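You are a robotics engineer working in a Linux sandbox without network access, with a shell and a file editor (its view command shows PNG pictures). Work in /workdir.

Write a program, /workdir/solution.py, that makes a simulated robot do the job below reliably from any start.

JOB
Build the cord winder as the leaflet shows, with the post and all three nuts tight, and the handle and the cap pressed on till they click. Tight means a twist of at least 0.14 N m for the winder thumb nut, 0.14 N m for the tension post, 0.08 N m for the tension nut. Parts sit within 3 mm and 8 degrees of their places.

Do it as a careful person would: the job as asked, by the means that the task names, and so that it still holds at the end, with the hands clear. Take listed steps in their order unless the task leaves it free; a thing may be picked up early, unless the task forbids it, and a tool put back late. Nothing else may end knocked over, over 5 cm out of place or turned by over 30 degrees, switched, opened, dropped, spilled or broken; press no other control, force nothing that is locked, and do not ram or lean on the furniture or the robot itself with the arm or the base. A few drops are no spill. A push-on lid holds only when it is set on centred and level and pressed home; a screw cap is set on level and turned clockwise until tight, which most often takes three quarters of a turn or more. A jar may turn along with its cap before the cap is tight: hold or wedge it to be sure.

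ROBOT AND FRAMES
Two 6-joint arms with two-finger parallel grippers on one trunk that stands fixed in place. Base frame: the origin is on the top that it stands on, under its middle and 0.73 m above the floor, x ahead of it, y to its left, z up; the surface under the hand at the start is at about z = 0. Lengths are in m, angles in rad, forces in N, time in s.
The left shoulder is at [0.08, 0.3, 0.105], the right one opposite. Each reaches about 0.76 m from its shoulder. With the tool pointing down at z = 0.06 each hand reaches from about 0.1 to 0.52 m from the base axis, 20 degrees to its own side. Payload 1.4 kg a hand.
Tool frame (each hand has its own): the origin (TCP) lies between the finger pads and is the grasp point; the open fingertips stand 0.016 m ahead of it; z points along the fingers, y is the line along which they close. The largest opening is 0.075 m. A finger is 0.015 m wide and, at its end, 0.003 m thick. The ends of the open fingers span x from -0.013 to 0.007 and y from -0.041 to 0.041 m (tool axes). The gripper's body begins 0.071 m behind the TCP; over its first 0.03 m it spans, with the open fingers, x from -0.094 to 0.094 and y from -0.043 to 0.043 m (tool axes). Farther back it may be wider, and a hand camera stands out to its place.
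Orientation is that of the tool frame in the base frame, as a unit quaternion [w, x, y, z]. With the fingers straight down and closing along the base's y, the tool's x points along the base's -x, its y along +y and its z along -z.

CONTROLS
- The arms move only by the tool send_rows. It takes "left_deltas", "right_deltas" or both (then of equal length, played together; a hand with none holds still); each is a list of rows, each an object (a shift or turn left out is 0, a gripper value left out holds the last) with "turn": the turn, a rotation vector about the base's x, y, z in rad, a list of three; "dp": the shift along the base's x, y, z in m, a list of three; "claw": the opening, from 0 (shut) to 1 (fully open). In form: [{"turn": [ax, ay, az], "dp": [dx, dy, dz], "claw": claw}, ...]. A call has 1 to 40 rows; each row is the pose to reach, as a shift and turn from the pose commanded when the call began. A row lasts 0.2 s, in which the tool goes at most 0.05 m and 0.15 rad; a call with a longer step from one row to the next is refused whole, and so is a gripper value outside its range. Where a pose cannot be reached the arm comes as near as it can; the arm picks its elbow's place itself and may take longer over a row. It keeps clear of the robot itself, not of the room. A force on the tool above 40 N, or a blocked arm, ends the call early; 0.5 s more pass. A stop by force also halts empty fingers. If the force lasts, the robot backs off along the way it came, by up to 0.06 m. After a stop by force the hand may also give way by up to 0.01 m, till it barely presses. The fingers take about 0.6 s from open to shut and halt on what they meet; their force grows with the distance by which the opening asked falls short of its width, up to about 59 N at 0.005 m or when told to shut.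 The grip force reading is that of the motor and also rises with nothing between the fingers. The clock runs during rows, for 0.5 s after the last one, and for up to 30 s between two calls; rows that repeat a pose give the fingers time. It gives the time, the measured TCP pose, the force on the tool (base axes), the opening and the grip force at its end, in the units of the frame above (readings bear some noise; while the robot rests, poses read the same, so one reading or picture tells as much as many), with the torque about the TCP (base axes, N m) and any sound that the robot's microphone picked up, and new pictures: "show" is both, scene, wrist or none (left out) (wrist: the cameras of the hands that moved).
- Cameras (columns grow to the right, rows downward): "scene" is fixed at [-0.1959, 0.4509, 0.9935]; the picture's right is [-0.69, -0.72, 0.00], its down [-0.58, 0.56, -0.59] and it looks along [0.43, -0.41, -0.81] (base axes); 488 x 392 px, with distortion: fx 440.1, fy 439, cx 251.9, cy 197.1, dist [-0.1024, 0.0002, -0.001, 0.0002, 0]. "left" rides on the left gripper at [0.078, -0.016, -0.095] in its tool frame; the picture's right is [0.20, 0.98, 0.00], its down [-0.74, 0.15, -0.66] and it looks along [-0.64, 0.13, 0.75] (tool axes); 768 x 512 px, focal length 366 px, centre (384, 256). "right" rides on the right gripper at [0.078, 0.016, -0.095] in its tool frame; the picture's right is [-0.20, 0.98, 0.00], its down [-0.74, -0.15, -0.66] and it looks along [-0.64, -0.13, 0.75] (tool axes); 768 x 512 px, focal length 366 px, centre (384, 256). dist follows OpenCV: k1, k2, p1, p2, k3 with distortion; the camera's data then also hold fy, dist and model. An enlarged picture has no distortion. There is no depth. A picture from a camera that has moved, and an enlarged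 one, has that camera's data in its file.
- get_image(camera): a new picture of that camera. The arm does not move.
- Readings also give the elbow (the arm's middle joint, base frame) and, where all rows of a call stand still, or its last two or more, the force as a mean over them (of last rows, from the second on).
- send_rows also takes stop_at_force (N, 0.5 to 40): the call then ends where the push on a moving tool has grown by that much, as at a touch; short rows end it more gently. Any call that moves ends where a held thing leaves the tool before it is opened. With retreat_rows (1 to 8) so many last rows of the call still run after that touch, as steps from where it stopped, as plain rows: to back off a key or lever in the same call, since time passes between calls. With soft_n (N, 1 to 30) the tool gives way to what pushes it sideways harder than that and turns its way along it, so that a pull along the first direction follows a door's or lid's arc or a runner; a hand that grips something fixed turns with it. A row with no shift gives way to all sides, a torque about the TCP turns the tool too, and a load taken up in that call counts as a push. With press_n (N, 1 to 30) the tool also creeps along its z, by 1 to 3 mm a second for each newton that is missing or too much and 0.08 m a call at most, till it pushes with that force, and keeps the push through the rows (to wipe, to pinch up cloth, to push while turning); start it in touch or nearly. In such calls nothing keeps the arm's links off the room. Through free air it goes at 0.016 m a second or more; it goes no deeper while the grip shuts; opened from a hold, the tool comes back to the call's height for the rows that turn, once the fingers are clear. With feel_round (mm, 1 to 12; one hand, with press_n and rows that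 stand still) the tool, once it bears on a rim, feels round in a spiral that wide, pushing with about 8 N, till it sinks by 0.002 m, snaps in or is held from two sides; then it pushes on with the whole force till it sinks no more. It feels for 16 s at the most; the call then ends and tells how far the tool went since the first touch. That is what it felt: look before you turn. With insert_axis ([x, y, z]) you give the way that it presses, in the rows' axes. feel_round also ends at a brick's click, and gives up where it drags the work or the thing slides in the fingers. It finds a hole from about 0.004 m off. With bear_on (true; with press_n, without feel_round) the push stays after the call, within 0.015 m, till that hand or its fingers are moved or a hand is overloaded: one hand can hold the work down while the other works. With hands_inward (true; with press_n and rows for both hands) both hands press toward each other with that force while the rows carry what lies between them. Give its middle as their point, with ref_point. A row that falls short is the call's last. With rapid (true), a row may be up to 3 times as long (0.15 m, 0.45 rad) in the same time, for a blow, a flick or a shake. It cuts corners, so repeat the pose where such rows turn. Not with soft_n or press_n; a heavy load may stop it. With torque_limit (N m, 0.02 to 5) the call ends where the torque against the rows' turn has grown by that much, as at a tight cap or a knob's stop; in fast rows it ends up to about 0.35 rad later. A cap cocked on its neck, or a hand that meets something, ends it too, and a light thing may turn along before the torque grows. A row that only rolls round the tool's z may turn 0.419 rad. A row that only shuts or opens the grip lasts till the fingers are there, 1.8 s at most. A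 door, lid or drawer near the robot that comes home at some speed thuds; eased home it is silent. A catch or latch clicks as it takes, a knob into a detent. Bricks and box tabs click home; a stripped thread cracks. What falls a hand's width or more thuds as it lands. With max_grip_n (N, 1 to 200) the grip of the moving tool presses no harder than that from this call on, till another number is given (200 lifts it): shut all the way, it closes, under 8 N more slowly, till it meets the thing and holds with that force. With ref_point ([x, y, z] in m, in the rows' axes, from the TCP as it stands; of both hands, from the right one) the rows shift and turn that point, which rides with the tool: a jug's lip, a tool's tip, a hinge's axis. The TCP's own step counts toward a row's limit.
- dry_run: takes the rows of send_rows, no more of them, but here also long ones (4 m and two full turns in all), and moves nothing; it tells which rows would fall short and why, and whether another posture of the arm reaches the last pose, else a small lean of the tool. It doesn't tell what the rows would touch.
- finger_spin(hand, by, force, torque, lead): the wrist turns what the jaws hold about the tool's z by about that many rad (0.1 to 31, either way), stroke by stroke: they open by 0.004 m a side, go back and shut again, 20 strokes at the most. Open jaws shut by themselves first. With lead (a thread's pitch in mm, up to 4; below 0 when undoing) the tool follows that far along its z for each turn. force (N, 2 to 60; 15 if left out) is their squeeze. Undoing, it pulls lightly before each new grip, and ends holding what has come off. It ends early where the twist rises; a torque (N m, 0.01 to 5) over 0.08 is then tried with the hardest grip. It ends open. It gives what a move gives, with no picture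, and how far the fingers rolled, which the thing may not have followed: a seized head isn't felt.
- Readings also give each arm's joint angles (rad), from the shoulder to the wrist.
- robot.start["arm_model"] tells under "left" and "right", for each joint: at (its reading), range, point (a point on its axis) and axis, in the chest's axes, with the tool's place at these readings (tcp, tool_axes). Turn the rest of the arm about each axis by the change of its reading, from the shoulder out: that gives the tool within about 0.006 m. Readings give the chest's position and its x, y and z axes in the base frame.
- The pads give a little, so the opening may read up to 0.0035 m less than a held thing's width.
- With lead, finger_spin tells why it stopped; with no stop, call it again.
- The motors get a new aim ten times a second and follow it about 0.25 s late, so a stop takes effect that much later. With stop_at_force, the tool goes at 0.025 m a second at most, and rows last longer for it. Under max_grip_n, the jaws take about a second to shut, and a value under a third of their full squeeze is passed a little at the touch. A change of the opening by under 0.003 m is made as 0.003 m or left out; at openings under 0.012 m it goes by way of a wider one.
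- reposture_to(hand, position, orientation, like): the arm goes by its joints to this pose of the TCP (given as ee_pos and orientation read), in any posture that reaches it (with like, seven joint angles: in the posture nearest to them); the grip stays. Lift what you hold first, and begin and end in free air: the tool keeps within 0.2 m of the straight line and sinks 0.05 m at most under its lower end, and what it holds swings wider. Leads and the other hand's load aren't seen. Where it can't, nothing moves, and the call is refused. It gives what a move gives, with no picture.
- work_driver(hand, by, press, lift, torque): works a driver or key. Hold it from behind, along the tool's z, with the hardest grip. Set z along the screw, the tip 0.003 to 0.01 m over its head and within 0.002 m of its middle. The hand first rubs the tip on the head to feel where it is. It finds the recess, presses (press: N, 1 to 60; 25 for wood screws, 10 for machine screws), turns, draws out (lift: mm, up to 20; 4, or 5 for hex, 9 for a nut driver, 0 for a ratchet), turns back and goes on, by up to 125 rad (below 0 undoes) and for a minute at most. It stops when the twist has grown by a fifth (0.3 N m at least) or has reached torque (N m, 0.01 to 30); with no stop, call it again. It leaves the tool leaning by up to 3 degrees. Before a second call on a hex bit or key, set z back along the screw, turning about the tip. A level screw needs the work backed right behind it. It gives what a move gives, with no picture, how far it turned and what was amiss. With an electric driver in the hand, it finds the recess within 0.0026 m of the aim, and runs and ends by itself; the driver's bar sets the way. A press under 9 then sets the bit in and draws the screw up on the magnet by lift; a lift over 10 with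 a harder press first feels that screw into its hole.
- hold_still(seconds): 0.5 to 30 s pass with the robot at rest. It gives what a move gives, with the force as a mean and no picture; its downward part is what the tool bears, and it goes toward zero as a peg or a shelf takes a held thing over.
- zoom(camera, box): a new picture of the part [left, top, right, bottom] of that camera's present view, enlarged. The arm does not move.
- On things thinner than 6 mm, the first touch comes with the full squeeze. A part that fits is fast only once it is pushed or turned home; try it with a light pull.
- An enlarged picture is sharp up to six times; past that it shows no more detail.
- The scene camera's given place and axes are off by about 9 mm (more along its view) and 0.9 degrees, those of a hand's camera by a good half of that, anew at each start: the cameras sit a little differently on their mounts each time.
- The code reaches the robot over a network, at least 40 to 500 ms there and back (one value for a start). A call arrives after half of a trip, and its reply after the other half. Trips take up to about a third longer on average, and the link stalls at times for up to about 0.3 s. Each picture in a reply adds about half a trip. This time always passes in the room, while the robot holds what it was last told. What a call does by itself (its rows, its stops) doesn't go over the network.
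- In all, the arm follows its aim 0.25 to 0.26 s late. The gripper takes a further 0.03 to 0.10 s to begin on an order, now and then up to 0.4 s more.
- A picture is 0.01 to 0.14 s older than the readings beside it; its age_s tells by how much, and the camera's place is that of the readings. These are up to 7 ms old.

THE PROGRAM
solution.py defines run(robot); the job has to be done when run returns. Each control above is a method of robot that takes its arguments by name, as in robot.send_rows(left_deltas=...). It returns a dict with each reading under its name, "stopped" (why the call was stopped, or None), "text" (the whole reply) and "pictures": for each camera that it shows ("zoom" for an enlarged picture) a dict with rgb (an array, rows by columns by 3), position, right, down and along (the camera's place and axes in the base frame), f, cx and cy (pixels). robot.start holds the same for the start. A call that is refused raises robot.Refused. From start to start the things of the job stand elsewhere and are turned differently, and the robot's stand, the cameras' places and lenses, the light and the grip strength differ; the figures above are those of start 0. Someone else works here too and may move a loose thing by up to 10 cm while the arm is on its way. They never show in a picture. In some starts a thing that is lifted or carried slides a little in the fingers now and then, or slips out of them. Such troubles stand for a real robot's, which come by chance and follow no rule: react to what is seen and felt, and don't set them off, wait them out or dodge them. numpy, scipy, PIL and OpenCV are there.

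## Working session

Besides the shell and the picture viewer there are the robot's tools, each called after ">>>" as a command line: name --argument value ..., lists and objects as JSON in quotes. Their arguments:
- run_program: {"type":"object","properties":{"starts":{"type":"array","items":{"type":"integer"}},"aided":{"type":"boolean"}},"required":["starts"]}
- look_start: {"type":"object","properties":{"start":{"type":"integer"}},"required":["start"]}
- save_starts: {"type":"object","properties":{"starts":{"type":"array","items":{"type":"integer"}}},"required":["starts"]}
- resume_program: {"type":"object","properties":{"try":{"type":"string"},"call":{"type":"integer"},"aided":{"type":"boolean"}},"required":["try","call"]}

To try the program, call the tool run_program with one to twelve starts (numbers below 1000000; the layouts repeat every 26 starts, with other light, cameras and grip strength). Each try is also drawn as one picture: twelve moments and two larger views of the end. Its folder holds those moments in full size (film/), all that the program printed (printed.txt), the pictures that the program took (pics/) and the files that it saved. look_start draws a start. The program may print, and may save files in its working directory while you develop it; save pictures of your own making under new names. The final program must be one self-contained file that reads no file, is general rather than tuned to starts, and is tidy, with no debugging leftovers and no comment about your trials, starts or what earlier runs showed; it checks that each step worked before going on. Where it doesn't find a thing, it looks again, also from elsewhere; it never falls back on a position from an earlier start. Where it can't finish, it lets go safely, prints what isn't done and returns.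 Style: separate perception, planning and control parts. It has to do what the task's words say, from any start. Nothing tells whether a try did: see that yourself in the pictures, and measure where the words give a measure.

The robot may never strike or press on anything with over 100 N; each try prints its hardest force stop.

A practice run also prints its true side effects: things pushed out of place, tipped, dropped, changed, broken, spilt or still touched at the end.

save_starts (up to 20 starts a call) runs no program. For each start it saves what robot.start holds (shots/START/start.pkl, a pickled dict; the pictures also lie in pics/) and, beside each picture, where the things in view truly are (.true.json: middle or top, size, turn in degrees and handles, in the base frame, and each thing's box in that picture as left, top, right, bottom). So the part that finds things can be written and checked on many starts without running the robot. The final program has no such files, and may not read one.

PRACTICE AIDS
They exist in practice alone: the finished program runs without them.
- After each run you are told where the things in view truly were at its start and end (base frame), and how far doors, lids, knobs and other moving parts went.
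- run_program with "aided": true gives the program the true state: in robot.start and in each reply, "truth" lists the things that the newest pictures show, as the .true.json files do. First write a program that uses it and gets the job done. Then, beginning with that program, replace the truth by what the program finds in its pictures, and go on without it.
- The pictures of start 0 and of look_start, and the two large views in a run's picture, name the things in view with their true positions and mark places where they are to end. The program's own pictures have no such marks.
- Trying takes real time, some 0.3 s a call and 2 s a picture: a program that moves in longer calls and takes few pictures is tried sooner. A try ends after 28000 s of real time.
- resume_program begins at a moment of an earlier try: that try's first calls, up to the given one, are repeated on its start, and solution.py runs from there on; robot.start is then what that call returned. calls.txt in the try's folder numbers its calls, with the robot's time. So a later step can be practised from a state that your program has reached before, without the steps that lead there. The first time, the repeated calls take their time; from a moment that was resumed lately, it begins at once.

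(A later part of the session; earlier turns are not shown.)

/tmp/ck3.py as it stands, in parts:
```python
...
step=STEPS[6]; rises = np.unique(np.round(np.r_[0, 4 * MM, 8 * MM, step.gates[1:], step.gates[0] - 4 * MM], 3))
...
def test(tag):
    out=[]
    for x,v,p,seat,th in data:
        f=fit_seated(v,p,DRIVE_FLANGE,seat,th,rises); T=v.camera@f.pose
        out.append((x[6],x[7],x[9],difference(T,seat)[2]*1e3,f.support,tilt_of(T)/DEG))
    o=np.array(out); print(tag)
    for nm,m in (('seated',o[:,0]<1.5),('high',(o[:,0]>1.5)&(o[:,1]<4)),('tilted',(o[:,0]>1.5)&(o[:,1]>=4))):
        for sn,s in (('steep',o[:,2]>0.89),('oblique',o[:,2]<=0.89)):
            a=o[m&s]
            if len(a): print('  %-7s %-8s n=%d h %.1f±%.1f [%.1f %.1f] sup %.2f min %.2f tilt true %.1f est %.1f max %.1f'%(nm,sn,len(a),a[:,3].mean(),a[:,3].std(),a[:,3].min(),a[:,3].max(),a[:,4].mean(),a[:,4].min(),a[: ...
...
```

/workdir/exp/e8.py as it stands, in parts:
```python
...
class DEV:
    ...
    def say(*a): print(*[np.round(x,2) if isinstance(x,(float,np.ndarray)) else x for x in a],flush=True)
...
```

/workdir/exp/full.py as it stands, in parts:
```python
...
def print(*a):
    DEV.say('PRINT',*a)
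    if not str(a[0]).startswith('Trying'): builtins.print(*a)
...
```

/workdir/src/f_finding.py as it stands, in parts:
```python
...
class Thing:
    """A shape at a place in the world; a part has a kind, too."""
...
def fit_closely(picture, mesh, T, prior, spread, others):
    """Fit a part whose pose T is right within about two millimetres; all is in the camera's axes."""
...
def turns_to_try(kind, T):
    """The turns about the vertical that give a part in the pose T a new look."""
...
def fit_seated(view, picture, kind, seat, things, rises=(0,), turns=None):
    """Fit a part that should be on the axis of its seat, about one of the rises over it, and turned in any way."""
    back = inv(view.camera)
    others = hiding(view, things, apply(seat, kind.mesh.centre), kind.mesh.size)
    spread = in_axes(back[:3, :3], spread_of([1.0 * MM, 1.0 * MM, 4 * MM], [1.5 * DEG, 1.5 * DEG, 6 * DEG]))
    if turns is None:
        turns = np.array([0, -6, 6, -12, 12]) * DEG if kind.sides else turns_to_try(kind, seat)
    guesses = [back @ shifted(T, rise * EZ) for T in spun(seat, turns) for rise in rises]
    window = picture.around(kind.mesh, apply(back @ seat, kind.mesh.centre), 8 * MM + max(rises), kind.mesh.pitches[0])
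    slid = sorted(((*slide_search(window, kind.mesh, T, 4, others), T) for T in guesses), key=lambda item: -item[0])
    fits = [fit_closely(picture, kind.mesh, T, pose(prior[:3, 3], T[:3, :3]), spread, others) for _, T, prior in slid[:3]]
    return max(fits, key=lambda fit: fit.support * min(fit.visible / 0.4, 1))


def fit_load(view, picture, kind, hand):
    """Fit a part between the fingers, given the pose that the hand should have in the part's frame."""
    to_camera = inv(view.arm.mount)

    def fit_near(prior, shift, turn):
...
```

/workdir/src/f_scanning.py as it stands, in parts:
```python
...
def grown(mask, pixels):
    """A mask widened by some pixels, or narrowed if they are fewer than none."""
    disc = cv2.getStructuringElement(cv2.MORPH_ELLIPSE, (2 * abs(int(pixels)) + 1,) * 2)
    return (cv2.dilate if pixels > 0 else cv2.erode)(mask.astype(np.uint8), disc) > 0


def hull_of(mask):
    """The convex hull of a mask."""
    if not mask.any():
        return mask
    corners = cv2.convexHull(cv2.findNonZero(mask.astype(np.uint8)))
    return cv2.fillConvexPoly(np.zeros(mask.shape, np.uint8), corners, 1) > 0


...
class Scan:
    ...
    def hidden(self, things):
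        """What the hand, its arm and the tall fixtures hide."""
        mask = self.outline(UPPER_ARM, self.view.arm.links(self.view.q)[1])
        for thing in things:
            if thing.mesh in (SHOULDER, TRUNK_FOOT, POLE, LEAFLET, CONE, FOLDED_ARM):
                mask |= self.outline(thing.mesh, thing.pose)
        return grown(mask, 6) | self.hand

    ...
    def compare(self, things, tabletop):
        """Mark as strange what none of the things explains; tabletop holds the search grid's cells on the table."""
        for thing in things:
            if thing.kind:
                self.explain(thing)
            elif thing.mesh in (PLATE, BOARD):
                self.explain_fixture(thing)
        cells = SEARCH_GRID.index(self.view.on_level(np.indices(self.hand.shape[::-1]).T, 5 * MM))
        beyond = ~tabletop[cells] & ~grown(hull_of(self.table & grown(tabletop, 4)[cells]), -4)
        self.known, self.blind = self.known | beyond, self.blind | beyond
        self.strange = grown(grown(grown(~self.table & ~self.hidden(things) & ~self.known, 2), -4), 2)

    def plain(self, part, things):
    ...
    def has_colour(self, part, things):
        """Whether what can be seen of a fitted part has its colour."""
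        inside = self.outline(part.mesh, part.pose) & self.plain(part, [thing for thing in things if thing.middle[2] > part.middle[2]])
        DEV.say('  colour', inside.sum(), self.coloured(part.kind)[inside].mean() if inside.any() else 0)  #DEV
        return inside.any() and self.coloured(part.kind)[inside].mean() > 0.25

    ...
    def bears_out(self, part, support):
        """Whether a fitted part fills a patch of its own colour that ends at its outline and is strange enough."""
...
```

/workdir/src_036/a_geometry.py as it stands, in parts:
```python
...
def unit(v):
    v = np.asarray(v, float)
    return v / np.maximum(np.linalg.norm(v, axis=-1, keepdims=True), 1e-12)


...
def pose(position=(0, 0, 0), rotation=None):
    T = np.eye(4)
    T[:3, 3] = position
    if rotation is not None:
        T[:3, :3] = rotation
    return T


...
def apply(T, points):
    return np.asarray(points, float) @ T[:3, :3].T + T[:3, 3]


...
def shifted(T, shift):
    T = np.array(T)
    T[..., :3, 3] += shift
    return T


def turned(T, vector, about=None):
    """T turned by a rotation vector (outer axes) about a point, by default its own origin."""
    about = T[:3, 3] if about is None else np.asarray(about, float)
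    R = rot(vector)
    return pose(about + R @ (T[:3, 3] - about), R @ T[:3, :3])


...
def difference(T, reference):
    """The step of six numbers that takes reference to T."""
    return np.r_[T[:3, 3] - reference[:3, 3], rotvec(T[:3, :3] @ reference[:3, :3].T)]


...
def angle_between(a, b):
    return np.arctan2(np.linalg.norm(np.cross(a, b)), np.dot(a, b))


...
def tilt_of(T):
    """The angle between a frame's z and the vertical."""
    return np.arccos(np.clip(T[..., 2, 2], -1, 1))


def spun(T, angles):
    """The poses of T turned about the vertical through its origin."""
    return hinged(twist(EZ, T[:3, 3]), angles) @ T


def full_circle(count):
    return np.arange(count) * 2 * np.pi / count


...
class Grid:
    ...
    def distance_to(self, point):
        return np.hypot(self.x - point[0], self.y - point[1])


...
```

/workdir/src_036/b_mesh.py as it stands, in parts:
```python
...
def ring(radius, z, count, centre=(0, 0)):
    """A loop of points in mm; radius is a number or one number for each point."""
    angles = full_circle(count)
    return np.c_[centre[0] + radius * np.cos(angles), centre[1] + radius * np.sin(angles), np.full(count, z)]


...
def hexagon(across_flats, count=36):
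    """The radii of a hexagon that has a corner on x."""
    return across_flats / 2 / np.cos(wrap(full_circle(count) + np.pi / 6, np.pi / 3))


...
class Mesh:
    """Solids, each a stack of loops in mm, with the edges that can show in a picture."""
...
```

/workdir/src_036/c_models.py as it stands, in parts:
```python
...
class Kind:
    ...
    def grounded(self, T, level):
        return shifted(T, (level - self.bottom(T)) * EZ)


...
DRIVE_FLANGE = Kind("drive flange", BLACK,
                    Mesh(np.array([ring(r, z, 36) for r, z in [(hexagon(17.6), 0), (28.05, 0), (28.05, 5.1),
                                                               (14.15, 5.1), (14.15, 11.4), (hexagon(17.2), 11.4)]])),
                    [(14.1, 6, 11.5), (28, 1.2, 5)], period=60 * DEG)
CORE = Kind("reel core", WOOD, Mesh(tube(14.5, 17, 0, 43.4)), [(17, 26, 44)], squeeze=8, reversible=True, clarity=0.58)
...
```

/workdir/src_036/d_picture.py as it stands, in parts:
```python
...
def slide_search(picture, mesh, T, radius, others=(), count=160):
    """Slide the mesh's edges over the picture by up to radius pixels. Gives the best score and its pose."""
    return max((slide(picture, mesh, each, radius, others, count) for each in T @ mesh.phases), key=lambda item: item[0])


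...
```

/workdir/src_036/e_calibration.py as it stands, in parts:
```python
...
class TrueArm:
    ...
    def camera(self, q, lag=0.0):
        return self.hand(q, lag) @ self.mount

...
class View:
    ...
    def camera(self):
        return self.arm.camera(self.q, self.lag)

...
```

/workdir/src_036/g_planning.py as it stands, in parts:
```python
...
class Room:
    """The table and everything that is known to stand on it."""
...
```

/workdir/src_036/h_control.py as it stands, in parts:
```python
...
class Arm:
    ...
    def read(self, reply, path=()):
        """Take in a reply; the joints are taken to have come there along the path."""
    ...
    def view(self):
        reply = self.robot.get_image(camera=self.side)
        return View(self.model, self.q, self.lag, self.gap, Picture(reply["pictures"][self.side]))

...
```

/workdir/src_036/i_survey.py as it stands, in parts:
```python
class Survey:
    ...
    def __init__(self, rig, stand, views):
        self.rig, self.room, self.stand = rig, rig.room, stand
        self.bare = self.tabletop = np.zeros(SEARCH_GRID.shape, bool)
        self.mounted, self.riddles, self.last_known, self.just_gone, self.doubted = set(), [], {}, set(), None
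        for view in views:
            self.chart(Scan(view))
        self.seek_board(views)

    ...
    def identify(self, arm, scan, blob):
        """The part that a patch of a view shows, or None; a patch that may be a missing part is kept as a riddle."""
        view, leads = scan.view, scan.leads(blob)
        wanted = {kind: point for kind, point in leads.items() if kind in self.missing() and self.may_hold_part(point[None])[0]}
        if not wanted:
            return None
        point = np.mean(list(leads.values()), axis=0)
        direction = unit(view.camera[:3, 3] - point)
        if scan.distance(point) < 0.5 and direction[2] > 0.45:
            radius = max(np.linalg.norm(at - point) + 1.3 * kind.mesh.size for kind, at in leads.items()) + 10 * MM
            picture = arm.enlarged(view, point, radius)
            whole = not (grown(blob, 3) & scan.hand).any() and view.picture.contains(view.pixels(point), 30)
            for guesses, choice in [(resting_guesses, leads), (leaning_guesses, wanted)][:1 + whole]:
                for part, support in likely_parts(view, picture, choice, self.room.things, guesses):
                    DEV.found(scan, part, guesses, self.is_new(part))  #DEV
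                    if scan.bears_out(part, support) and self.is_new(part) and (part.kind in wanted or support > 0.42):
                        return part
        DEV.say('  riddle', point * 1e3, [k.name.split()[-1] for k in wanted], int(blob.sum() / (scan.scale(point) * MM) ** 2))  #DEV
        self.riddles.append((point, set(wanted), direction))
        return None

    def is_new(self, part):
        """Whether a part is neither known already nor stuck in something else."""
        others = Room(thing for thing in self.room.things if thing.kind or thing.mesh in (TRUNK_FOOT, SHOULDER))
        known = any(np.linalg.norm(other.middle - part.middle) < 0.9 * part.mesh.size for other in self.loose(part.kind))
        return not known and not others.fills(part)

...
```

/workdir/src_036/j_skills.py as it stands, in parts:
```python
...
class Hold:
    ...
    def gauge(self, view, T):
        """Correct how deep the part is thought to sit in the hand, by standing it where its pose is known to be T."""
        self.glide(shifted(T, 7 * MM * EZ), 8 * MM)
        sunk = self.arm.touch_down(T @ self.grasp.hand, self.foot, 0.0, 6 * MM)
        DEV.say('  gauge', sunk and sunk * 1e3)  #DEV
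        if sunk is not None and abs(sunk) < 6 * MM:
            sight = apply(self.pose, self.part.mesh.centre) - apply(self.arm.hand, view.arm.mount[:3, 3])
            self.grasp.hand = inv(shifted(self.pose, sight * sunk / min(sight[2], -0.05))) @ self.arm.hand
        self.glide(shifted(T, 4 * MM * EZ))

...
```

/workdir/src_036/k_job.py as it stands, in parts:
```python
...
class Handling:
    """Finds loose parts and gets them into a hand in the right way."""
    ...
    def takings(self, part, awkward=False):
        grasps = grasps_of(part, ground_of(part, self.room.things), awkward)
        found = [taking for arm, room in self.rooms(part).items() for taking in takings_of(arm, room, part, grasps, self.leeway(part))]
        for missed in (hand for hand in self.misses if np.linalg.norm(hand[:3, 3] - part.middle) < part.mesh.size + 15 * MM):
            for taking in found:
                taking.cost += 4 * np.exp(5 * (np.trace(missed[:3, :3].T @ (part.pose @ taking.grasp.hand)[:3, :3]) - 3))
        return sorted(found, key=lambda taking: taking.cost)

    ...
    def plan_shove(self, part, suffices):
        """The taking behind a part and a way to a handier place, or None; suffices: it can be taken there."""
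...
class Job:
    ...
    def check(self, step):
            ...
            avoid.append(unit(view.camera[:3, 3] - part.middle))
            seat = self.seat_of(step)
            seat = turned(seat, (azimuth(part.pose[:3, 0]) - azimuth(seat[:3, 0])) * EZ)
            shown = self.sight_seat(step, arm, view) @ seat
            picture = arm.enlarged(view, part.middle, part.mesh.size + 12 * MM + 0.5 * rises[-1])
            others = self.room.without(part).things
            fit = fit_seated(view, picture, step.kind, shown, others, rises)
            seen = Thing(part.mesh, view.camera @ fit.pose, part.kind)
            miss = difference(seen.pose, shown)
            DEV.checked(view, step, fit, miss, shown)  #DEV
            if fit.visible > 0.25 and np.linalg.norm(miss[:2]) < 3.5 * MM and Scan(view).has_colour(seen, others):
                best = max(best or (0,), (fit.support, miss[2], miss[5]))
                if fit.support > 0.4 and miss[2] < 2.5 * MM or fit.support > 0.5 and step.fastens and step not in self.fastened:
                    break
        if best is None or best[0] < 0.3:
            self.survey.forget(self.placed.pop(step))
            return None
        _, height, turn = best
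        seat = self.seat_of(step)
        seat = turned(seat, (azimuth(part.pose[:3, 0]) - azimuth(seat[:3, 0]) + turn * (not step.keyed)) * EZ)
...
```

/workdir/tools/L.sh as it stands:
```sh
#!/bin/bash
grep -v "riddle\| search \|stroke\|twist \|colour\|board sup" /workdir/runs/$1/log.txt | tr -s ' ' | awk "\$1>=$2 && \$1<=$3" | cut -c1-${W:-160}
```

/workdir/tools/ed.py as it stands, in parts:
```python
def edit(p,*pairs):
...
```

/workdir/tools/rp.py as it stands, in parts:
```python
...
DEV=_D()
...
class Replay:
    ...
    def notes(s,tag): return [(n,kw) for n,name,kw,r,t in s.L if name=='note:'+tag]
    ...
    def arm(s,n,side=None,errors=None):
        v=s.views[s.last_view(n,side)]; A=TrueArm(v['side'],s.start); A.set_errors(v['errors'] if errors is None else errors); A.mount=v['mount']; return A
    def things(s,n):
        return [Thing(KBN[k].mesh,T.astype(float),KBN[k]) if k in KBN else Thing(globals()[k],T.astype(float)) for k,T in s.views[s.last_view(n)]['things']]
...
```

```bash
cd /workdir && python - <<'E'
exec(open('/workdir/tools/ed.py').read())
edit('c_models.py',("""                    Mesh(np.array([ring(r, z, 36) for r, z in [(hexagon(17.6), 0), (28.05, 0), (28.05, 5.1),
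                                                               (14.15, 5.1), (14.15, 11.4), (hexagon(17.2), 11.4)]])),
""","""                    Mesh(np.array([ring(r, z, 36) for r, z in [(hexagon(17.6), 0), (28.05, 0), (28.05, 4.7), (27.55, 5.2),
                                                               (14.15, 5.2), (14.15, 10.8), (13.4, 11.5),
                                                               (hexagon(17.2), 11.5)]])),
"""))
edit('f_finding.py',("""    fits = [fit_closely(picture, kind.mesh, T, pose(prior[:3, 3], T[:3, :3]), spread, others) for _, T, prior in slid[:3]]
    return max(fits, key=lambda fit: fit.support * min(fit.visible / 0.4, 1))
""","""    fits = [fit_closely(picture, kind.mesh, T, pose(prior[:3, 3], T[:3, :3]), spread, others) for _, T, prior in slid[:3]]
    best = max(fits, key=lambda fit: fit.support * min(fit.visible / 0.4, 1))
    if best.support > 0.45 or not kind.cocks:
        return best
    cocked = [back @ turned(view.camera @ best.pose, rot(turn * EZ) @ EX * 9 * DEG) for turn in full_circle(8)]
    fit = max((fit_closely(picture, kind.mesh, T, T, 4 * spread, others) for T in cocked), key=lambda fit: fit.support)
    return fit if fit.support > best.support + 0.1 else best
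"""))
E
sed -n '/^class Kind/,/^YELLOW/p' src/c_models.py; sed -n '/^PINION/,$p' src/c_models.py; grep -n "def spread_of" -A6 src/*.py
```

```text
class Kind:
    """A kind of part. Its frame stands on its underside, as it is built in.

    tone: its lightness, redness and warmth against those of the table.
    waists: where the fingers may take it, each a radius and the lowest and highest z in mm, the best first.
    sides: for a part that is not round, the azimuths along which the fingers may close, one list for each waist.
    period: the turn after which it looks the same; zero for a round part.
    reversible: it fits either way up. blind: its ends differ mainly by the bore in the lower one.
    stands: it stands firmly on the table. tips: a light push turns it between the fingers.
    clarity: the least support that its edges have in a picture."""

    def __init__(self, name, tone, mesh, waists, squeeze=30, sides=None, period=0.0, reversible=False, blind=False, stands=True,
                 tips=False, clarity=0.4):
        self.name, self.mesh, self.squeeze, self.period, self.reversible = name, mesh, squeeze, period, reversible
        self.waists, self.sides, self.blind, self.stands, self.tips = np.array(waists) * MM, sides, blind, stands, tips
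        self.tone, self.clarity, self.height = np.float32(tone), clarity, mesh.vertices[:, 2].max()
        self.radius = np.linalg.norm(mesh.vertices[:, :2], axis=1).max()
        self.flip = turned(np.eye(4), np.pi * EX, [0, 0, self.height / 2])
        self.skin = np.c_[self.spread_points(60), np.zeros(60)]
        self.rests = []
        for normal in [-EZ, *mesh.resting_normals()]:
            if all(self.apart(normal, -rest[2, :3]) > 12 * DEG for rest in self.rests):
                self.rests.append(self.grounded(pose(rotation=rot(swing_between(normal, -EZ))), 0.0))

    def apart(self, a, b):
        """How much two directions in the part's frame differ, given its symmetry."""
        if self.sides:
            return angle_between(a, b)
        a, b = (abs(v[2]) if self.reversible else v[2] for v in (a, b))
        return abs(np.arcsin(np.clip(a, -1, 1)) - np.arcsin(np.clip(b, -1, 1)))

    def spread_points(self, count):
        points = np.vstack([self.mesh.vertices, self.mesh.middles])
        distances, chosen = np.linalg.norm(points - self.mesh.centre, axis=1), []
        for _ in range(count):
            chosen.append(points[distances.argmax()])
            distances = np.minimum(distances, np.linalg.norm(points - chosen[-1], axis=1))
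        return np.array(chosen)

    def bottom(self, T):
        return (self.mesh.vertices @ T[2, :3]).min() + T[2, 3]

    def grounded(self, T, level):
        return shifted(T, (level - self.bottom(T)) * EZ)


def gear(teeth):
    return prism(gear_outline(teeth, 1.25 * teeth - 0.18), 0, 9.4)


def knurled_nut(radius, hub, height):
    return Mesh(lathe([(3.9, 0), (hub, 0), (hub, 4.1), (radius, 4.1), (radius, height), (3.4, height)]))


YELLOW, BLUE, WHITE, WOOD = (-0.35, 0.09, 1.03), (-0.7, -0.5, -1.0), (0.12, -0.06, -0.13), (-0.3, 0.15, 0.2)
PINION = Kind("reel pinion", YELLOW,
              Mesh(gear(12), cylinder(11.15, 9, 13), lathe([(0, 10), (8.8, 10), (8.8, 18.8), (0, 18.8)], 6),
                   tube(5.3, 7.55, 10, 69.4, 24)),
              [(7.55, 50, 70), (7.55, 24, 50)], period=60 * DEG)
IDLER = Kind("idler gear", BLUE, Mesh(gear(20), tube(5.3, 10.03, 9, 19.4)),
             [(10, 11, 20), (27.2, 1.5, 9.4)], period=18 * DEG)
CRANK_ARM = Mesh(prism(stadium(7, PIN_X, 9), 29.4, ARM_TOP - 0.01),
                 lathe([(0, 37), (3.95, 37), (3.95, 59.5), (3, 61.8), (0, 61.8)], 16, (PIN_X, 0)))
CRANK = Kind("crank wheel", WHITE, Mesh(gear(CRANK_TEETH), tube(5.3, 12.9, 9, ARM_TOP), *CRANK_ARM.solids),
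             [(12.9, 20, 38)], squeeze=45, sides=[[90, 270]], period=360 * DEG)
HANDLE = Kind("crank handle", WOOD,
              Mesh(lathe([(5, 0), (7.9, 0), (9.4, 3), (9.4, 33.3), (7.3, 35.7), (0, 35.7), (0, 25), (4.2, 25)])),
              [(9.4, 16, 33)], squeeze=45, blind=True)
CAP = Kind("idler cap", ORANGE,
           Mesh(lathe([(3.6, 0), (8.95, 0), (8.95, 9.9), (7.55, 11.1), (0, 11.1), (0, 8), (3.2, 8)])),
           [(9, 2, 10)], squeeze=45, blind=True)
THUMB_NUT = Kind("thumb nut", BLACK, knurled_nut(11.6, 7.45, 14), [(11.8, 3, 14)])
DRIVE_FLANGE = Kind("drive flange", BLACK,
                    Mesh(np.array([ring(r, z, 36) for r, z in [(hexagon(17.6), 0), (28.05, 0), (28.05, 4.7), (27.55, 5.2),
                                                               (14.15, 5.2), (14.15, 10.8), (13.4, 11.5),
                                                               (hexagon(17.2), 11.5)]])),
                    [(14.1, 6, 11.5), (28, 1.2, 5)], period=60 * DEG)
CORE = Kind("reel core", WOOD, Mesh(tube(14.5, 17, 0, 43.4)), [(17, 26, 44)], squeeze=8, reversible=True, clarity=0.58)
TOP_FLANGE = Kind("top flange", RED,
                  Mesh(lathe([(7.95, 0), (14, 0), (14, 6.8), (28.2, 6.8), (28.2, 11.7), (7.95, 11.7)], 40)),
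                  [(28, 3, 12)])
POST = Kind("tension post", STEEL,
            Mesh(lathe([(0, 0), (2.75, 0), (2.75, 8.1), (8.95, 8.1), (8.95, 36.7), (7.6, 36.7), (7.6, 43.8),
                        (2.55, 43.8), (2.55, 70), (0, 70)], 24)),
            [(9, 22, 37), (9, 8, 22), (2.55, 46, 68)], squeeze=45, stands=False, clarity=0.36)
DISC = Kind("tension disc", STEEL,
            Mesh(lathe([(3.35, 3.7), (8.9, 3.7), (13.95, 0), (14, 0), (14, 0.9), (9, 4.7), (3.35, 4.7)]),
                 crease=25 * DEG),
            [(14, -4, 4.5)], squeeze=22, tips=True, clarity=0.45)
SPRING = Kind("tension spring", STEEL, Coil(4.32, [0.45, *np.linspace(1.35, 12.65, 6), 13.55]),
              [(4.7, 4, 14)], squeeze=8, reversible=True, tips=True, clarity=0.34)
TENSION_NUT = Kind("tension nut", BRASS, knurled_nut(9.65, 6, 13), [(9.8, 3, 13)])
GUIDE_BLADE = lofted([(stadium(12 + inset, 48.2, 9 - inset), z) for inset, z in [
    (0.8, -4), (0.4, -3.89), (0.11, -3.6), (0, -3.2), (0, 3.2), (0.11, 3.6), (0.4, 3.89), (0.8, 4)]])
GUIDE_TENON = lofted([(rounded_box(-x, x, -y, y), z) for x, y, z in [(1.6, 5, 0), (2.6, 6, 1.2), (2.6, 6, 12.5)]])
GUIDE = Kind("cord guide", GREEN, Mesh(on_end(GUIDE_BLADE), on_end(cylinder(4.95, -4.15, 4.15, 16, (48.9, 0))), GUIDE_TENON),
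             [(4, 26, 42), (9.05, 30, 48), (9.45, 37, 48)],
             sides=[[0, 180], [90, 270], [58, 122, 238, 302]], period=180 * DEG, stands=False, clarity=0.44)
KIT = [PINION, IDLER, CRANK, HANDLE, CAP, THUMB_NUT, THUMB_NUT, DRIVE_FLANGE, CORE, TOP_FLANGE, POST, DISC, DISC, SPRING,
       TENSION_NUT, GUIDE]

# Where the board's holders keep parts, in the board's frame.
HOLDERS = [(DISC, pose(np.array([-53, -41, 17.2]) * MM)), (DISC, pose(np.array([12, -41, 21]) * MM) @ DISC.flip),
           (GUIDE, pose(np.array([74, 75, 12.5]) * MM)), (POST, pose(np.array([*BOARD_HOLE[:2], BOARD_HOLE[2] - 8.1]) * MM))]
src/a_geometry.py:152:def spread_of(shift, turn):
src/a_geometry.py-153-    """The covariance of a step of six numbers, from the standard deviations of its shift and turn."""
src/a_geometry.py-154-    return np.diag(np.r_[np.broadcast_to(shift, 3), np.broadcast_to(turn, 3)] ** 2.0)
src/a_geometry.py-155-
src/a_geometry.py-156-
src/a_geometry.py-157-def in_axes(R, spread):
src/a_geometry.py-158-    """A covariance of steps, given in a frame with rotation R, in the outer axes."""
```

```bash
cd /workdir && python - <<'E'
exec(open('/workdir/tools/ed.py').read())
edit('f_finding.py',("if best.support > 0.45 or not kind.cocks:","if best.support > 0.5 or kind.radius < 13 * MM:"),
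('''    """Fit a part that should be on the axis of its seat, about one of the rises over it, and turned in any way."""
''','''    """Fit a part that should be on the axis of its seat, about one of the rises over it; a broad one may be cocked."""
'''))
edit('k_job.py',("""            miss = difference(seen.pose, shown)
""","""            miss = difference(seen.pose, shown)
            if step.kind.radius > 13 * MM and np.linalg.norm(miss[3:5]) > 6 * DEG:
                miss[2] = max(miss[2], 3 * MM)
"""))
edit('j_skills.py',("self.foot, 0.0, 6 * MM)\n        DEV.say('  gauge'","self.foot, 0.0, 9 * MM)\n        DEV.say('  gauge'"),("if sunk is not None and abs(sunk) < 6 * MM:","if sunk is not None and abs(sunk) < 7 * MM:"))
edit('f_scanning.py',("""        beyond = ~tabletop[cells] & ~grown(hull_of(self.table & grown(tabletop, 4)[cells]), -4)
        self.known, self.blind = self.known | beyond, self.blind | beyond
        self.strange = grown(grown(grown(~self.table & ~self.hidden(things) & ~self.known, 2), -4), 2)
""","""        beyond = ~tabletop[cells] & ~grown(hull_of(self.table & grown(tabletop, 4)[cells]), -4)
        self.known, self.blind = self.known | beyond, self.blind | beyond
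        self.strange = grown(grown(grown(~self.table & ~self.hidden(things) & ~self.known, 2), -4), 2)
"""))
E
grep -n "turns=None\|fit_seated(" src/*.py; sed -i "s/(('seated',o\[:,0\]<1.5)/(('seated',abs(o[:,0])<1.5)/" /tmp/ck3.py; time python /tmp/ck3.py; python - <<'E'
exec(open('/workdir/tools/rp.py').read())
print([round(tilt_of(T)/DEG) for T in DRIVE_FLANGE.rests])
E
cd src_036 && cat a_*.py b_*.py c_*.py > /tmp/old.py && python -c "
exec(open('/tmp/old.py').read()); print([round(tilt_of(T)/DEG) for T in DRIVE_FLANGE.rests])"
```

```text
src/f_finding.py:331:def fit_seated(view, picture, kind, seat, things, rises=(0,), turns=None):
src/k_job.py:329:            fit = fit_seated(view, picture, wheel.kind, shift @ wheel.pose, [*self.room.without(wheel).things, *load])
src/k_job.py:387:            fit = fit_seated(view, picture, step.kind, shown, others, rises)
now
  seated  steep    n=29 h 0.2±0.3 [-0.6 0.7] sup 0.50 min 0.37 tilt true 0.0 est 0.5 max 1.1
  seated  oblique  n=28 h 7.3±18.3 [0.4 60.7] sup 0.46 min 0.07 tilt true 0.0 est 1.3 max 12.7
  high    steep    n=12 h 4.6±0.5 [3.7 5.3] sup 0.54 min 0.41 tilt true 0.0 est 0.9 max 1.4
  high    oblique  n=53 h 5.7±0.4 [4.6 6.6] sup 0.51 min 0.37 tilt true 0.0 est 0.4 max 0.9
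  tilted  steep    n=3 h 4.3±1.1 [3.2 5.7] sup 0.44 min 0.32 tilt true 8.3 est 6.6 max 9.2
  tilted  oblique  n=18 h 4.8±0.7 [3.9 6.8] sup 0.45 min 0.31 tilt true 8.4 est 7.5 max 9.9
[0, 180, 90]
[0, 180, 90]
real	1m6.871s
user	1m4.452s
sys	0m2.516s
```

```bash
cd /workdir && python - <<'E'
s=open('/tmp/ck3.py').read()
s=s.replace("        out.append((x[6]","        if abs(x[6])<1.5 and (difference(T,seat)[2]>1.7e-3 or tilt_of(T)>3*DEG) or x[7]>=4: print(x[0],x[1],x[7],'then %.2f'%x[3],x[5],'now %.2f'%f.support,difference(T,seat)*np.r_[[1e3]*3,[57.3]*3])\n        out.append((x[6]")
open('/tmp/ck3.py','w').write(s)
E
python /tmp/ck3.py; cat src/i_rig.py
```

```text
025_start95 605 0 then 0.09 [ 0.1 -0.  59.   0.8 -1.7 54.3] now 0.07 [ 0.  -0.  59.3  0.5 -1.6 30.8]
035_start218 619 7 then 0.58 [ 0.8  0.3  4.4 -2.  -3.3  7.2] now 0.59 [ 0.8  0.2  5.  -1.8 -3.1  8.1]
035_start218 622 7 then 0.20 [-0.6  0.7  3.1  0.6 -0.9 37. ] now 0.33 [-0.9  0.9  4.7 -3.5 -5.6 40.8]
035_start218 626 7 then 0.29 [ 0.5 -0.5  3.8 -1.3 -0.5 38.2] now 0.31 [ 0.3 -0.7  4.3 -1.3 -0.9 39.9]
035_start218 728 7 then 0.32 [-1.2  0.5  6.6  0.7 -1.2  8.3] now 0.47 [-1.2 -0.5  6.8 -4.5 -5.4 43.9]
035_start218 731 7 then 0.36 [ 1.  -0.7  4.7 -1.2 -3.  16.2] now 0.48 [ 0.9 -0.8  4.4 -3.5 -6.5 19.1]
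035_start218 734 7 then 0.23 [-0.4  0.6  3.6  0.  -1.  49.1] now 0.41 [-1.1  0.7  4.9 -3.6 -5.7 43.3]
035_start218 752 7 then 0.35 [-0.7  0.4  3.5  0.3 -1.6 43.1] now 0.32 [-0.6 -0.3  5.7  0.3 -1.7 44.3]
035_start218 755 7 then 0.29 [ 0.4 -0.7  3.6  0.2 -1.9 15.7] now 0.44 [ 0.6 -1.8  4.   1.8 -6.7 31.9]
035_start218 758 7 then 0.36 [-0.  -0.7  3.8  1.1 -2.3  9.9] now 0.48 [ 0.5 -0.6  5.   3.4 -6.7 17.9]
035_start225 1510 0 then 0.23 [ 0.1  0.  59.3 -1.6 -1.3 43.3] now 0.34 [-0.3  0.3 60.7 -8.9  8.1 12.5]
036_start225 500 0 then 0.52 [ 0.4 -0.3  0.7 -0.3  0.6 -2.1] now 0.27 [-0.1 -0.4 60.3 -8.2  9.7 22.2]
036_start229 528 8 then 0.35 [ 1.  -0.5  3.1 -1.2  0.4 -0.4] now 0.51 [ 1.4 -0.8  3.9 -5.   7.9 43. ]
036_start229 531 8 then 0.31 [ 0.3  0.3  3.   1.   0.9 49.7] now 0.52 [ 0.2 -0.2  5.6 -2.2  7.1 51.4]
036_start229 534 8 then 0.27 [ 0.5 -0.2  3.8 -2.7  0.1 34.7] now 0.54 [ 1.2 -0.2  5.  -4.2  5.8  7.1]
037_start242 493 10 then 0.29 [-0.1 -1.6  1.8 -0.4  0.4 -0.3] now 0.49 [-0.  -1.4  3.2  5.8  6.7 -4.5]
037_start242 496 10 then 0.19 [ 0.3 -0.3  7.7 -0.2 -0.1 37.2] now 0.39 [ 0.1  0.7  4.4  9.7  3.  45. ]
037_start242 499 10 then 0.26 [ 0.5 -0.5  2.8  0.8  0.  16.6] now 0.47 [ 0.4 -0.5  4.1  7.   5.3  6.9]
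037_start242 584 10 then 0.25 [ 0.1 -0.7  3.   0.9  0.4 28. ] now 0.47 [ 0.2 -0.7  3.9  8.7  3.  44.6]
037_start242 587 10 then 0.27 [ 0.3 -0.1  6.   1.  -0.1 20.7] now 0.46 [-0.5 -0.1  5.2  8.9  3.7 36.3]
037_start242 590 10 then 0.26 [-0.1 -0.4  6.5  0.6  0.7 14.3] now 0.42 [-0.5 -0.   5.1  7.7  5.4 10.6]
037_start242 680 10 then 0.23 [ 0.2 -1.1  2.9  0.6  0.4 46.9] now 0.48 [ 0.2 -1.   3.9  7.1  5.4 11.4]
037_start242 683 10 then 0.26 [ 0.2 -0.   5.8  1.  -0.2 24.3] now 0.43 [-0.6 -0.1  5.3  7.4  5.9  5.2]
037_start242 686 10 then 0.28 [ 0.3  0.   5.6  0.9 -0.2 23.8] now 0.40 [-0.5 -0.1  5.   8.5  4.6 23.4]
now
  seated  steep    n=29 h 0.2±0.3 [-0.6 0.7] sup 0.50 min 0.37 tilt true 0.0 est 0.5 max 1.1
  seated  oblique  n=28 h 7.3±18.3 [0.4 60.7] sup 0.46 min 0.07 tilt true 0.0 est 1.3 max 12.7
  high    steep    n=12 h 4.6±0.5 [3.7 5.3] sup 0.54 min 0.41 tilt true 0.0 est 0.9 max 1.4
  high    oblique  n=53 h 5.7±0.4 [4.6 6.6] sup 0.51 min 0.37 tilt true 0.0 est 0.4 max 0.9
  tilted  steep    n=3 h 4.3±1.1 [3.2 5.7] sup 0.44 min 0.32 tilt true 8.3 est 6.6 max 9.2
  tilted  oblique  n=18 h 4.8±0.7 [3.9 6.8] sup 0.45 min 0.31 tilt true 8.4 est 7.5 max 9.9


# ======================================================================================
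# Control: getting about and looking
# ======================================================================================

class Rig:
    """Both arms in the room. One of them works at a time, while the other is parked."""

    NARROW = 15 * MM
    # Joint angles of the right arm, mirrored for the left one.
    PARKED, FOLDED = np.array([0, -0.45, 0.4, -0.1, 0, 0]), np.array([-0.45, 0.6, -0.3, 0, 0])
    FIRST_VIEWS = np.array([[0.3, -0.2, -0.1, -0.1, 0.6, -1.9], [0.75, -0.55, 0.45, -0.1, 0, 0],
                            [1.05, -0.4, 0.2, -0.15, -0.6, 1.9], [0.55, -0.35, 0.1, -0.15, -0.8, 1.9]])

    def __init__(self, robot):
        self.calibration = Calibration(robot.start)
        self.arms = {side: Arm(robot, model) for side, model in self.calibration.arms.items()}
        self.arms["left"].other, self.arms["right"].other = self.arms["right"], self.arms["left"]
        shoulders = [Thing(SHOULDER, upright(*arm.kinematics.origin[:2])) for arm in self.arms.values()]
        self.room = Room(TRUNK.things + shoulders)
        self.postures = {side: random_postures(arm.model) for side, arm in self.arms.items()}
        self.working, self.hold, self.troubled, self.last_view = None, None, False, {}

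    @staticmethod
    def sided(arm, q):
        return q * (1 if arm.side == "right" else np.array([-1, 1, 1, 1, -1, -1]))

    def nearest(self, point):
        return min(self.arms.values(), key=lambda arm: np.linalg.norm(arm.kinematics.origin - point))

    def room_of(self, arm):
        """The room with the other arm parked in it."""
        return Room([*self.room.things, Thing(FOLDED_ARM, upright(*arm.other.kinematics.origin[:2]))])

    def body(self, arm, gap=0.0, load=None, without=()):
        return Body(arm.model, self.room_of(arm).without(*without), max(gap, arm.gap), load)

    def use(self, arm):
        if self.working not in (None, arm):
            self.park(self.working)
        self.working = arm

    def park(self, arm):
        """Fold an arm up. If it is adrift, the robot ends that.

        In an unknown room it folds before it swings, edging on to the side to which it has been turned."""
        if not self.room.of_shape(LEAFLET):
            self.travel(arm, np.r_[arm.q[0] * (2.5 if abs(arm.q[0]) < 0.4 else 1), self.FOLDED])
        self.travel(arm, self.sided(arm, self.PARKED + [0.2 * arm.adrift, 0, 0, -0.1 * arm.adrift, 0, 0]))
        if arm.adrift:
            arm.reposture(self.PARKED)
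        self.working = None

    def travel(self, arm, q, gap=None, load=None, without=()):
        """Go to joint angles by a free route, setting the fingers to a gap on the way."""
        route = self.body(arm, gap or 0.0, load, without).route(arm.q, q)
        if route is None:
            raise Trouble(f"there is no free way for the {arm.side} arm")
        arm.move(route, claw=gap)

    def look(self, arm):
        self.last_view[arm.side] = view = arm.view()
        DEV.view(self, view)  #DEV
        return view

    def listen(self):
        for arm in self.arms.values():
            arm.heard = ""

    def clicked(self):
        """Whether something has clicked since the robot began to listen."""
        return any(word in arm.heard for arm in self.arms.values() for word in ("snap", "click"))

    def first_views(self, arm, yaw):
        """Look over the middle of the table from near the shoulder, turned by a yaw."""
        views = []
        self.use(arm)
        for q, gap in zip(self.sided(arm, self.FIRST_VIEWS + [yaw, 0, 0, 0, 0, 0]), (30 * MM, self.NARROW, FULL_OPENING, self.NARROW)):
            route = first_reachable(self.body(arm, gap), arm.q, q[None])
            if route:
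                arm.move(route, claw=gap)
                views.append(self.look(arm))
        return views

    def get_bearings(self):
        """Find the plate, the leaflet, the board and the arms' errors. Gives the leaflet's stand and the views."""
        views, stand = [], None
        for arm in self.arms.values():
            own = []
            for yaw in (0, 0.3, -0.3, 0.6):
                own += self.first_views(arm, yaw)
                arm.model.mount, support = fit_mount(own[-4:]) if own else (arm.model.mount, 0.0)
                waiting = own if support > 0.35 else []
                for _ in range(2):
                    waiting = [view for view in waiting if not sight_mark(self.calibration, view, PLATE)]
                if stand is None and own:
                    stand = find_leaflet(views + own)
                    if stand is not None:
                        self.put_leaflet(stand)
                        self.room.put(TALL_THINGS, stand)
                        self.room.put(LOW_THINGS, np.eye(4))
                if support > 0.35 and stand is not None and self.calibration.plate is not None:
                    break
            else:
                raise Trouble(f"the {arm.side} camera does not show its fingers, the plate and the leaflet")
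            self.room.put(PLATE, self.calibration.plate)
            views += own + self.calibrate(arm, PLATE, 6)
        self.calibration.anchor()
        stand = next(T for T in (find_leaflet(views[::2]), stand) if T is not None)
        self.put_leaflet(stand)
        self.room.put(PLATE, self.calibration.plate)
        self.room.put(TALL_THINGS)
        return stand, views

    def put_leaflet(self, stand):
        self.room.put(LEAFLET, stand @ LEAFLET_FACE)
        self.room.put(BEHIND_LEAFLET, stand)

    def calibrate(self, arm, mark, count):
        """Look at the plate or the board from the postures that tell most about the arm."""
        postures, views = self.postures[arm.side], []
        low, high = mark.vertices.min(0), mark.vertices.max(0)
        outline = apply(self.calibration.place(mark), lattice(*np.linspace(0.93 * low[:2], 0.93 * high[:2], 4).T, [BOARD_TOP * MM]))
        quality = sharpness(self.last_view[arm.side], postures, outline)
        worth = np.sqrt(np.minimum(quality, 1.3).mean(1)) * ((quality > 0).mean(1) > 0.7)
        choice = np.argsort(-worth * np.random.default_rng(2).uniform(0.7, 1, len(worth)))[:min(300, (worth > 0).sum())]
        self.use(arm)
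        choice = choice[self.body(arm).clearance(postures[choice]) > Body.MARGIN + 4 * MM][:80]
        for _ in range(min(count, len(choice))):
            choice = np.array(sorted(choice, key=lambda i: -worth[i] * self.calibration.gain(arm.side, postures[i], mark)))
            route = first_reachable(self.body(arm), arm.q, postures[choice])
            if route is None:
                break
            arm.move(route)
            choice = choice[np.abs(postures[choice] - route[-1]).max(1) > 0.01]
            views.append(self.look(arm))
            self.sight_marks(views[-1])
        return views

    def look_at(self, point, radius, avoid=(), axis=None):
        """Bring a camera near a point, looking from none of the directions to avoid. Gives its arm and the view."""
        def remoteness(arm):
            distance = np.linalg.norm((arm.kinematics.origin - point)[:2])
            return max(distance, 0.45) - 0.01 * (arm is self.working) + 0.001 * distance

        for arm in sorted(self.arms.values(), key=remoteness):
            body = self.body(arm, self.NARROW)
            route = first_reachable(body, arm.q, viewing_postures(body, arm.q, point, radius, avoid, axis))
            if route:
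                self.use(arm)
                arm.move(route, claw=self.NARROW)
                return arm, self.look(arm)
        raise OutOfSight("no camera can be brought near enough")

    def sight_marks(self, view):
        """Improve the calibration with what a view shows of the plate and the board."""
        for mark in (PLATE, BOARD)[:len(self.calibration.marks)]:
            sight_mark(self.calibration, view, mark, [thing for thing in self.room.things if thing.kind])
            self.room.put(mark, self.calibration.place(mark))

    def height_doubt(self, view, point):
        """How far off the view may be in the height of a point."""
        up = view.camera[2, :3]
        return 1.5 * np.sqrt(up @ self.calibration.doubt(view, point)[:3, :3] @ up) + 0.5 * MM

    def misplacement(self, view, load=()):
        """The motion that takes things on the plate from where they are to where this view shows them."""
        plate, back = self.calibration.plate, inv(view.camera)
        near = [thing for thing in (*self.room.things, *load) if thing.kind and np.linalg.norm(thing.middle - plate[:3, 3]) < 0.22]
        fit = fit_in_view(view, PLATE, plate, 9 * self.calibration.doubt(view, plate[:3, 3]), (7, 5, 3, 2, 2),
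                          others=[(thing.mesh, back @ thing.pose) for thing in near], count=1000)
        if fit.support < 0.4:
            return np.eye(4)
        self.calibration.add(view, fit, PLATE)
        return view.camera @ fit.pose @ inv(plate)
```

```bash
cd /workdir && python - <<'E'
exec(open('/workdir/tools/ed.py').read())
edit('f_finding.py',("rises=(0,), turns=None):","rises=(0,)):"),
("""    if turns is None:
        turns = np.array([0, -6, 6, -12, 12]) * DEG if kind.sides else turns_to_try(kind, seat)
    guesses = [back @ shifted(T, rise * EZ) for T in spun(seat, turns) for rise in rises]
""","""    turns = np.array([0, -6, 6, -12, 12]) * DEG if kind.sides else turns_to_try(kind, seat)
    guesses = [(back @ shifted(T, rise * EZ), rise) for T in spun(seat, turns) for rise in rises]
"""),
("""    slid = sorted(((*slide_search(window, kind.mesh, T, 4, others), T) for T in guesses), key=lambda item: -item[0])
    fits = [fit_closely(picture, kind.mesh, T, pose(prior[:3, 3], T[:3, :3]), spread, others) for _, T, prior in slid[:3]]
""","""    slid = sorted(((*slide_search(window, kind.mesh, T, 4, others), T, rise) for T, rise in guesses), key=lambda item: -item[0])
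    slid[3:] = [item for item in slid if all(abs(item[3] - leader[3]) > 5 * MM for leader in slid[:3])][:1]
    fits = [fit_closely(picture, kind.mesh, T, pose(prior[:3, 3], T[:3, :3]), spread, others) for _, T, prior, _ in slid]
"""))
edit('i_survey.py',("""                    if scan.bears_out(part, support) and self.is_new(part) and (part.kind in wanted or support > 0.42):
                        return part
""","""                    likely = scan.bears_out(part, support) or support > 0.55 and self.recurs(part, scan)
                    if likely and self.is_new(part) and (part.kind in wanted or support > 0.42):
                        return part
"""),
("""    def is_new(self, part):""",'''    def recurs(self, part, scan):
        """Note a part that fits a picture but not its surroundings. Tells whether it was seen so from elsewhere."""
        if not scan.has_colour(part, self.room.things):
            return False
        direction = unit(scan.view.camera[:3, 3] - part.middle)
        self.glimpses.append((part, direction))
        return any(other.kind is part.kind and np.linalg.norm(other.middle - part.middle) < 5 * MM
                   and abs(other.pose[:3, 2] @ part.pose[:3, 2]) > 0.97 and angle_between(way, direction) > 15 * DEG
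                   for other, way in self.glimpses)

    def is_new(self, part):'''),
("""        self.mounted, self.riddles, self.last_known, self.just_gone, self.doubted = set(), [], {}, set(), None
""","""        self.mounted, self.last_known, self.just_gone, self.doubted = set(), {}, set(), None
        self.riddles, self.glimpses = [], []
"""))
E
python /tmp/ck3.py | grep -v "037_start242\|035_start218"
```

```text
025_start95 605 0 then 0.09 [ 0.1 -0.  59.   0.8 -1.7 54.3] now 0.07 [ 0.  -0.  59.3  0.5 -1.6 30.8]
035_start225 1510 0 then 0.23 [ 0.1  0.  59.3 -1.6 -1.3 43.3] now 0.20 [ 0.3 -0.1 59.2 -1.9 -1.2 42.7]
036_start229 528 8 then 0.35 [ 1.  -0.5  3.1 -1.2  0.4 -0.4] now 0.51 [ 1.4 -0.8  3.9 -5.   7.9 43. ]
036_start229 531 8 then 0.31 [ 0.3  0.3  3.   1.   0.9 49.7] now 0.52 [ 0.2 -0.2  5.6 -2.2  7.1 51.4]
036_start229 534 8 then 0.27 [ 0.5 -0.2  3.8 -2.7  0.1 34.7] now 0.54 [ 1.2 -0.2  5.  -4.2  5.8  7.1]
now
  seated  steep    n=29 h 0.2±0.3 [-0.6 0.7] sup 0.50 min 0.37 tilt true 0.0 est 0.5 max 1.1
  seated  oblique  n=28 h 5.1±15.0 [0.4 59.3] sup 0.47 min 0.07 tilt true 0.0 est 0.5 max 2.2
  high    steep    n=12 h 4.6±0.5 [3.7 5.3] sup 0.54 min 0.41 tilt true 0.0 est 0.9 max 1.4
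  high    oblique  n=53 h 5.7±0.4 [4.6 6.6] sup 0.51 min 0.37 tilt true 0.0 est 0.4 max 0.9
  tilted  steep    n=3 h 4.3±1.1 [3.2 5.7] sup 0.44 min 0.32 tilt true 8.3 est 6.6 max 9.2
  tilted  oblique  n=18 h 4.8±0.7 [3.9 6.8] sup 0.45 min 0.31 tilt true 8.4 est 7.5 max 9.9
```

```bash
cd /workdir && cat > /tmp/s245b.py <<'E'
exec(open('/workdir/tools/rp.py').read())
import types
R=Replay('037_start245'); n=762
kw=[k for m,k in R.notes('found') if m==n][0]
th=R.things(n)
for kind in (POST,SPRING,TENSION_NUT,THUMB_NUT,HANDLE,CORE,CAP):
    T=kw['pose']; 
    if kind is not POST:
        lf=[t for t in th if t.mesh is BEHIND_LEAFLET][0].pose
        m=apply(T,POST.mesh.centre)+lf[:3,1]*(9*MM-kind.radius)*0.8
        if kind in (TENSION_NUT,THUMB_NUT,CAP): T=np.eye(4)
        T=kind.grounded(shifted(T,m-apply(T,kind.mesh.centre)),0)
    part=Thing(kind.mesh,T,kind)
    room=Room(th+[part])
    rig=types.SimpleNamespace(room=room,arms={s:types.SimpleNamespace(model=R.arm(n,s)) for s in('left','right')},room_of=lambda arm:room)
    top=np.zeros(SEARCH_GRID.shape,bool); top[SEARCH_GRID.distance_to(np.array([0.35,-0.1,0]))<0.4]=True
    sv=types.SimpleNamespace(tabletop=top)
    H=Handling(rig,sv)
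    for awk in (False,True):
        tk=H.takings(part,awk); print(kind.name,awk,len(tk),[(t.arm.side,round(t.grasp.lean/DEG),round(t.cost,1)) for t in tk[:4]])
    for suf in (True,False):
        p=H.plan_shove(part,suf); print('  shove',suf,p and (p[0].arm.side,p[1]*1e3))
E
python /tmp/s245b.py; tools/L.sh 037_start238 636 665 | cut -c1-170;  tools/L.sh 037_start238 1000 1016 | cut -c1-170; tools/L.sh 037_start239 835 860 | cut -c1-170
```

```text
tension post False 0 []
tension post True 112 [('right', 90, np.float64(8.8)), ('right', 90, np.float64(8.8)), ('right', 98, np.float64(8.8)), ('right', 90, np.float64(8.9))]
  shove True None
  shove False ('right', array([-46.,  46.,   0.]))
tension spring False 0 []
tension spring True 0 []
  shove True None
  shove False ('right', array([-60.1,  60.1,   0. ]))
tension nut False 3 [('right', 41, np.float64(3.5)), ('right', 37, np.float64(3.7)), ('right', 32, np.float64(4.7))]
tension nut True 16 [('right', 32, np.float64(2.9)), ('right', 24, np.float64(3.0)), ('right', 41, np.float64(3.1)), ('left', 24, np.float64(3.2))]
  shove True ('right', array([-73.6,  42.5,   0. ]))
  shove False ('right', array([-73.6,  42.5,   0. ]))
thumb nut False 4 [('right', 41, np.float64(1.8)), ('right', 37, np.float64(1.9)), ('right', 32, np.float64(2.0)), ('right', 24, np.float64(3.4))]
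thumb nut True 20 [('right', 41, np.float64(1.8)), ('right', 37, np.float64(1.9)), ('right', 32, np.float64(2.0)), ('right', 24, np.float64(2.8))]
  shove True ('right', array([-73.6,  42.5,   0. ]))
  shove False ('right', array([-73.6,  42.5,   0. ]))
crank handle False 0 []
crank handle True 0 []
  shove True None
  shove False ('right', array([-46.,  46.,   0.]))
reel core False 0 []
reel core True 0 []
  shove True ('right', array([-73.6,  42.5,   0. ]))
  shove False ('right', array([-73.6,  42.5,   0. ]))
idler cap False 0 []
idler cap True 9 [('right', 32, np.float64(3.2)), ('right', 41, np.float64(3.2)), ('right', 24, np.float64(3.3)), ('right', 37, np.float64(3.5))]
  shove True ('right', array([-73.6,  42.5,   0. ]))
  shove False ('right', array([-73.6,  42.5,   0. ]))
 636 check sup 0.59 vis 1.00 [ 0.4 -0.6 -1.3 0.5 0.4 0.4]
 636 STEP tension post t 1361 cpu 66
 640 inspect tension post right [ 136.4 -222.5 10. ] 90/z-0/0.57/1.00 90/z-0/0.55/0.93 90/z0/0.33/-0.02 0/z-0/0.20/-0.54 lead 0.30
 640 plan 13.4 ('right', 120) layover
 643 refit sup 0.57 [ 0.54 0.18 -0.99] doubt 1.2
 649 PRINT Trying again, as the right arm was stopped: out of reach
 659 inspect tension post right [ 135.8 -224. 8.5] 90/z-0/0.57/1.00 90/z-0/0.56/0.99 90/z-0/0.31/-0.07 lead 0.30
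 659 plan 15.0 ('left', 135) layover
 662 PRINT Trying again, as the left arm was stopped: out of reach
1000 touch below 2.6 1.5 [-1.9 0.2 10.1]
1003 closed gap 18.9 of 19.6 [ 0.37 -0.66 -0.21] [-0.9 -0.2 0.7]
1004 pull out 1.8 [ 0.5 -0.8 -2.2]
1007 load sup 0.59 [-2. -0.2 0.2 0. 0.4 0.3]
1007 hover lean 8 gap 18.7 [ 0.57 -0.08 -0.17 -0.17 0.17 -0.01] true z 93 (est 92.5) tilt 1 yaw -142
1012 gate 11.1 try 0 droop 0.9 [-0.5 0.1 15.2] [-0.3 0.1 6.6] [0.1 2.6 2.2] true z 79 (est 78.9) tilt 0 yaw -142
1015 PRINT Trying again, as the right arm cannot reach that far
 835 load sup 0.68 [-0.06 -0.01 0.17 0.14 -0.34 -0.54]
 841 check sup 0.74 vis 0.90 [-0.1 -0.2 -0.3 0. -0.2 1.3]
 841 STEP tension spring t 1510 cpu 83
 844 inspect tension spring right [ 277.5 -393. 4.7] 89/z1/0.60/1.00 90/z2/0.55/0.81 lead 0.33
 844 plan 12.4 ('right', 125) layover
 847 refit sup 0.66 [ 0.9 -1.3 -1.8] doubt 1.3
 847 PRINT Trying again, as the right arm cannot reach that far
 853 inspect tension spring right [ 277.5 -394.1 6.1] 90/z0/0.57/1.00 90/z0/0.56/0.98 lead 0.30
 853 plan 10.9 ('right', 135) layover
 855 PRINT Trying again, as the right arm was stopped: out of reach
```

```bash
cd /workdir && python -c "exec(open('/workdir/solution.py').read())" && python tools/build.py /tmp/final.py && df -h /workdir | tail -1 && du -sh runs
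```

```text
unused arg hides eye
undefined set()
3646 lines; longest 120 over 130: 0 over 120: 0
/dev/vda        252G   18G   64G  22% /
16G	runs
```

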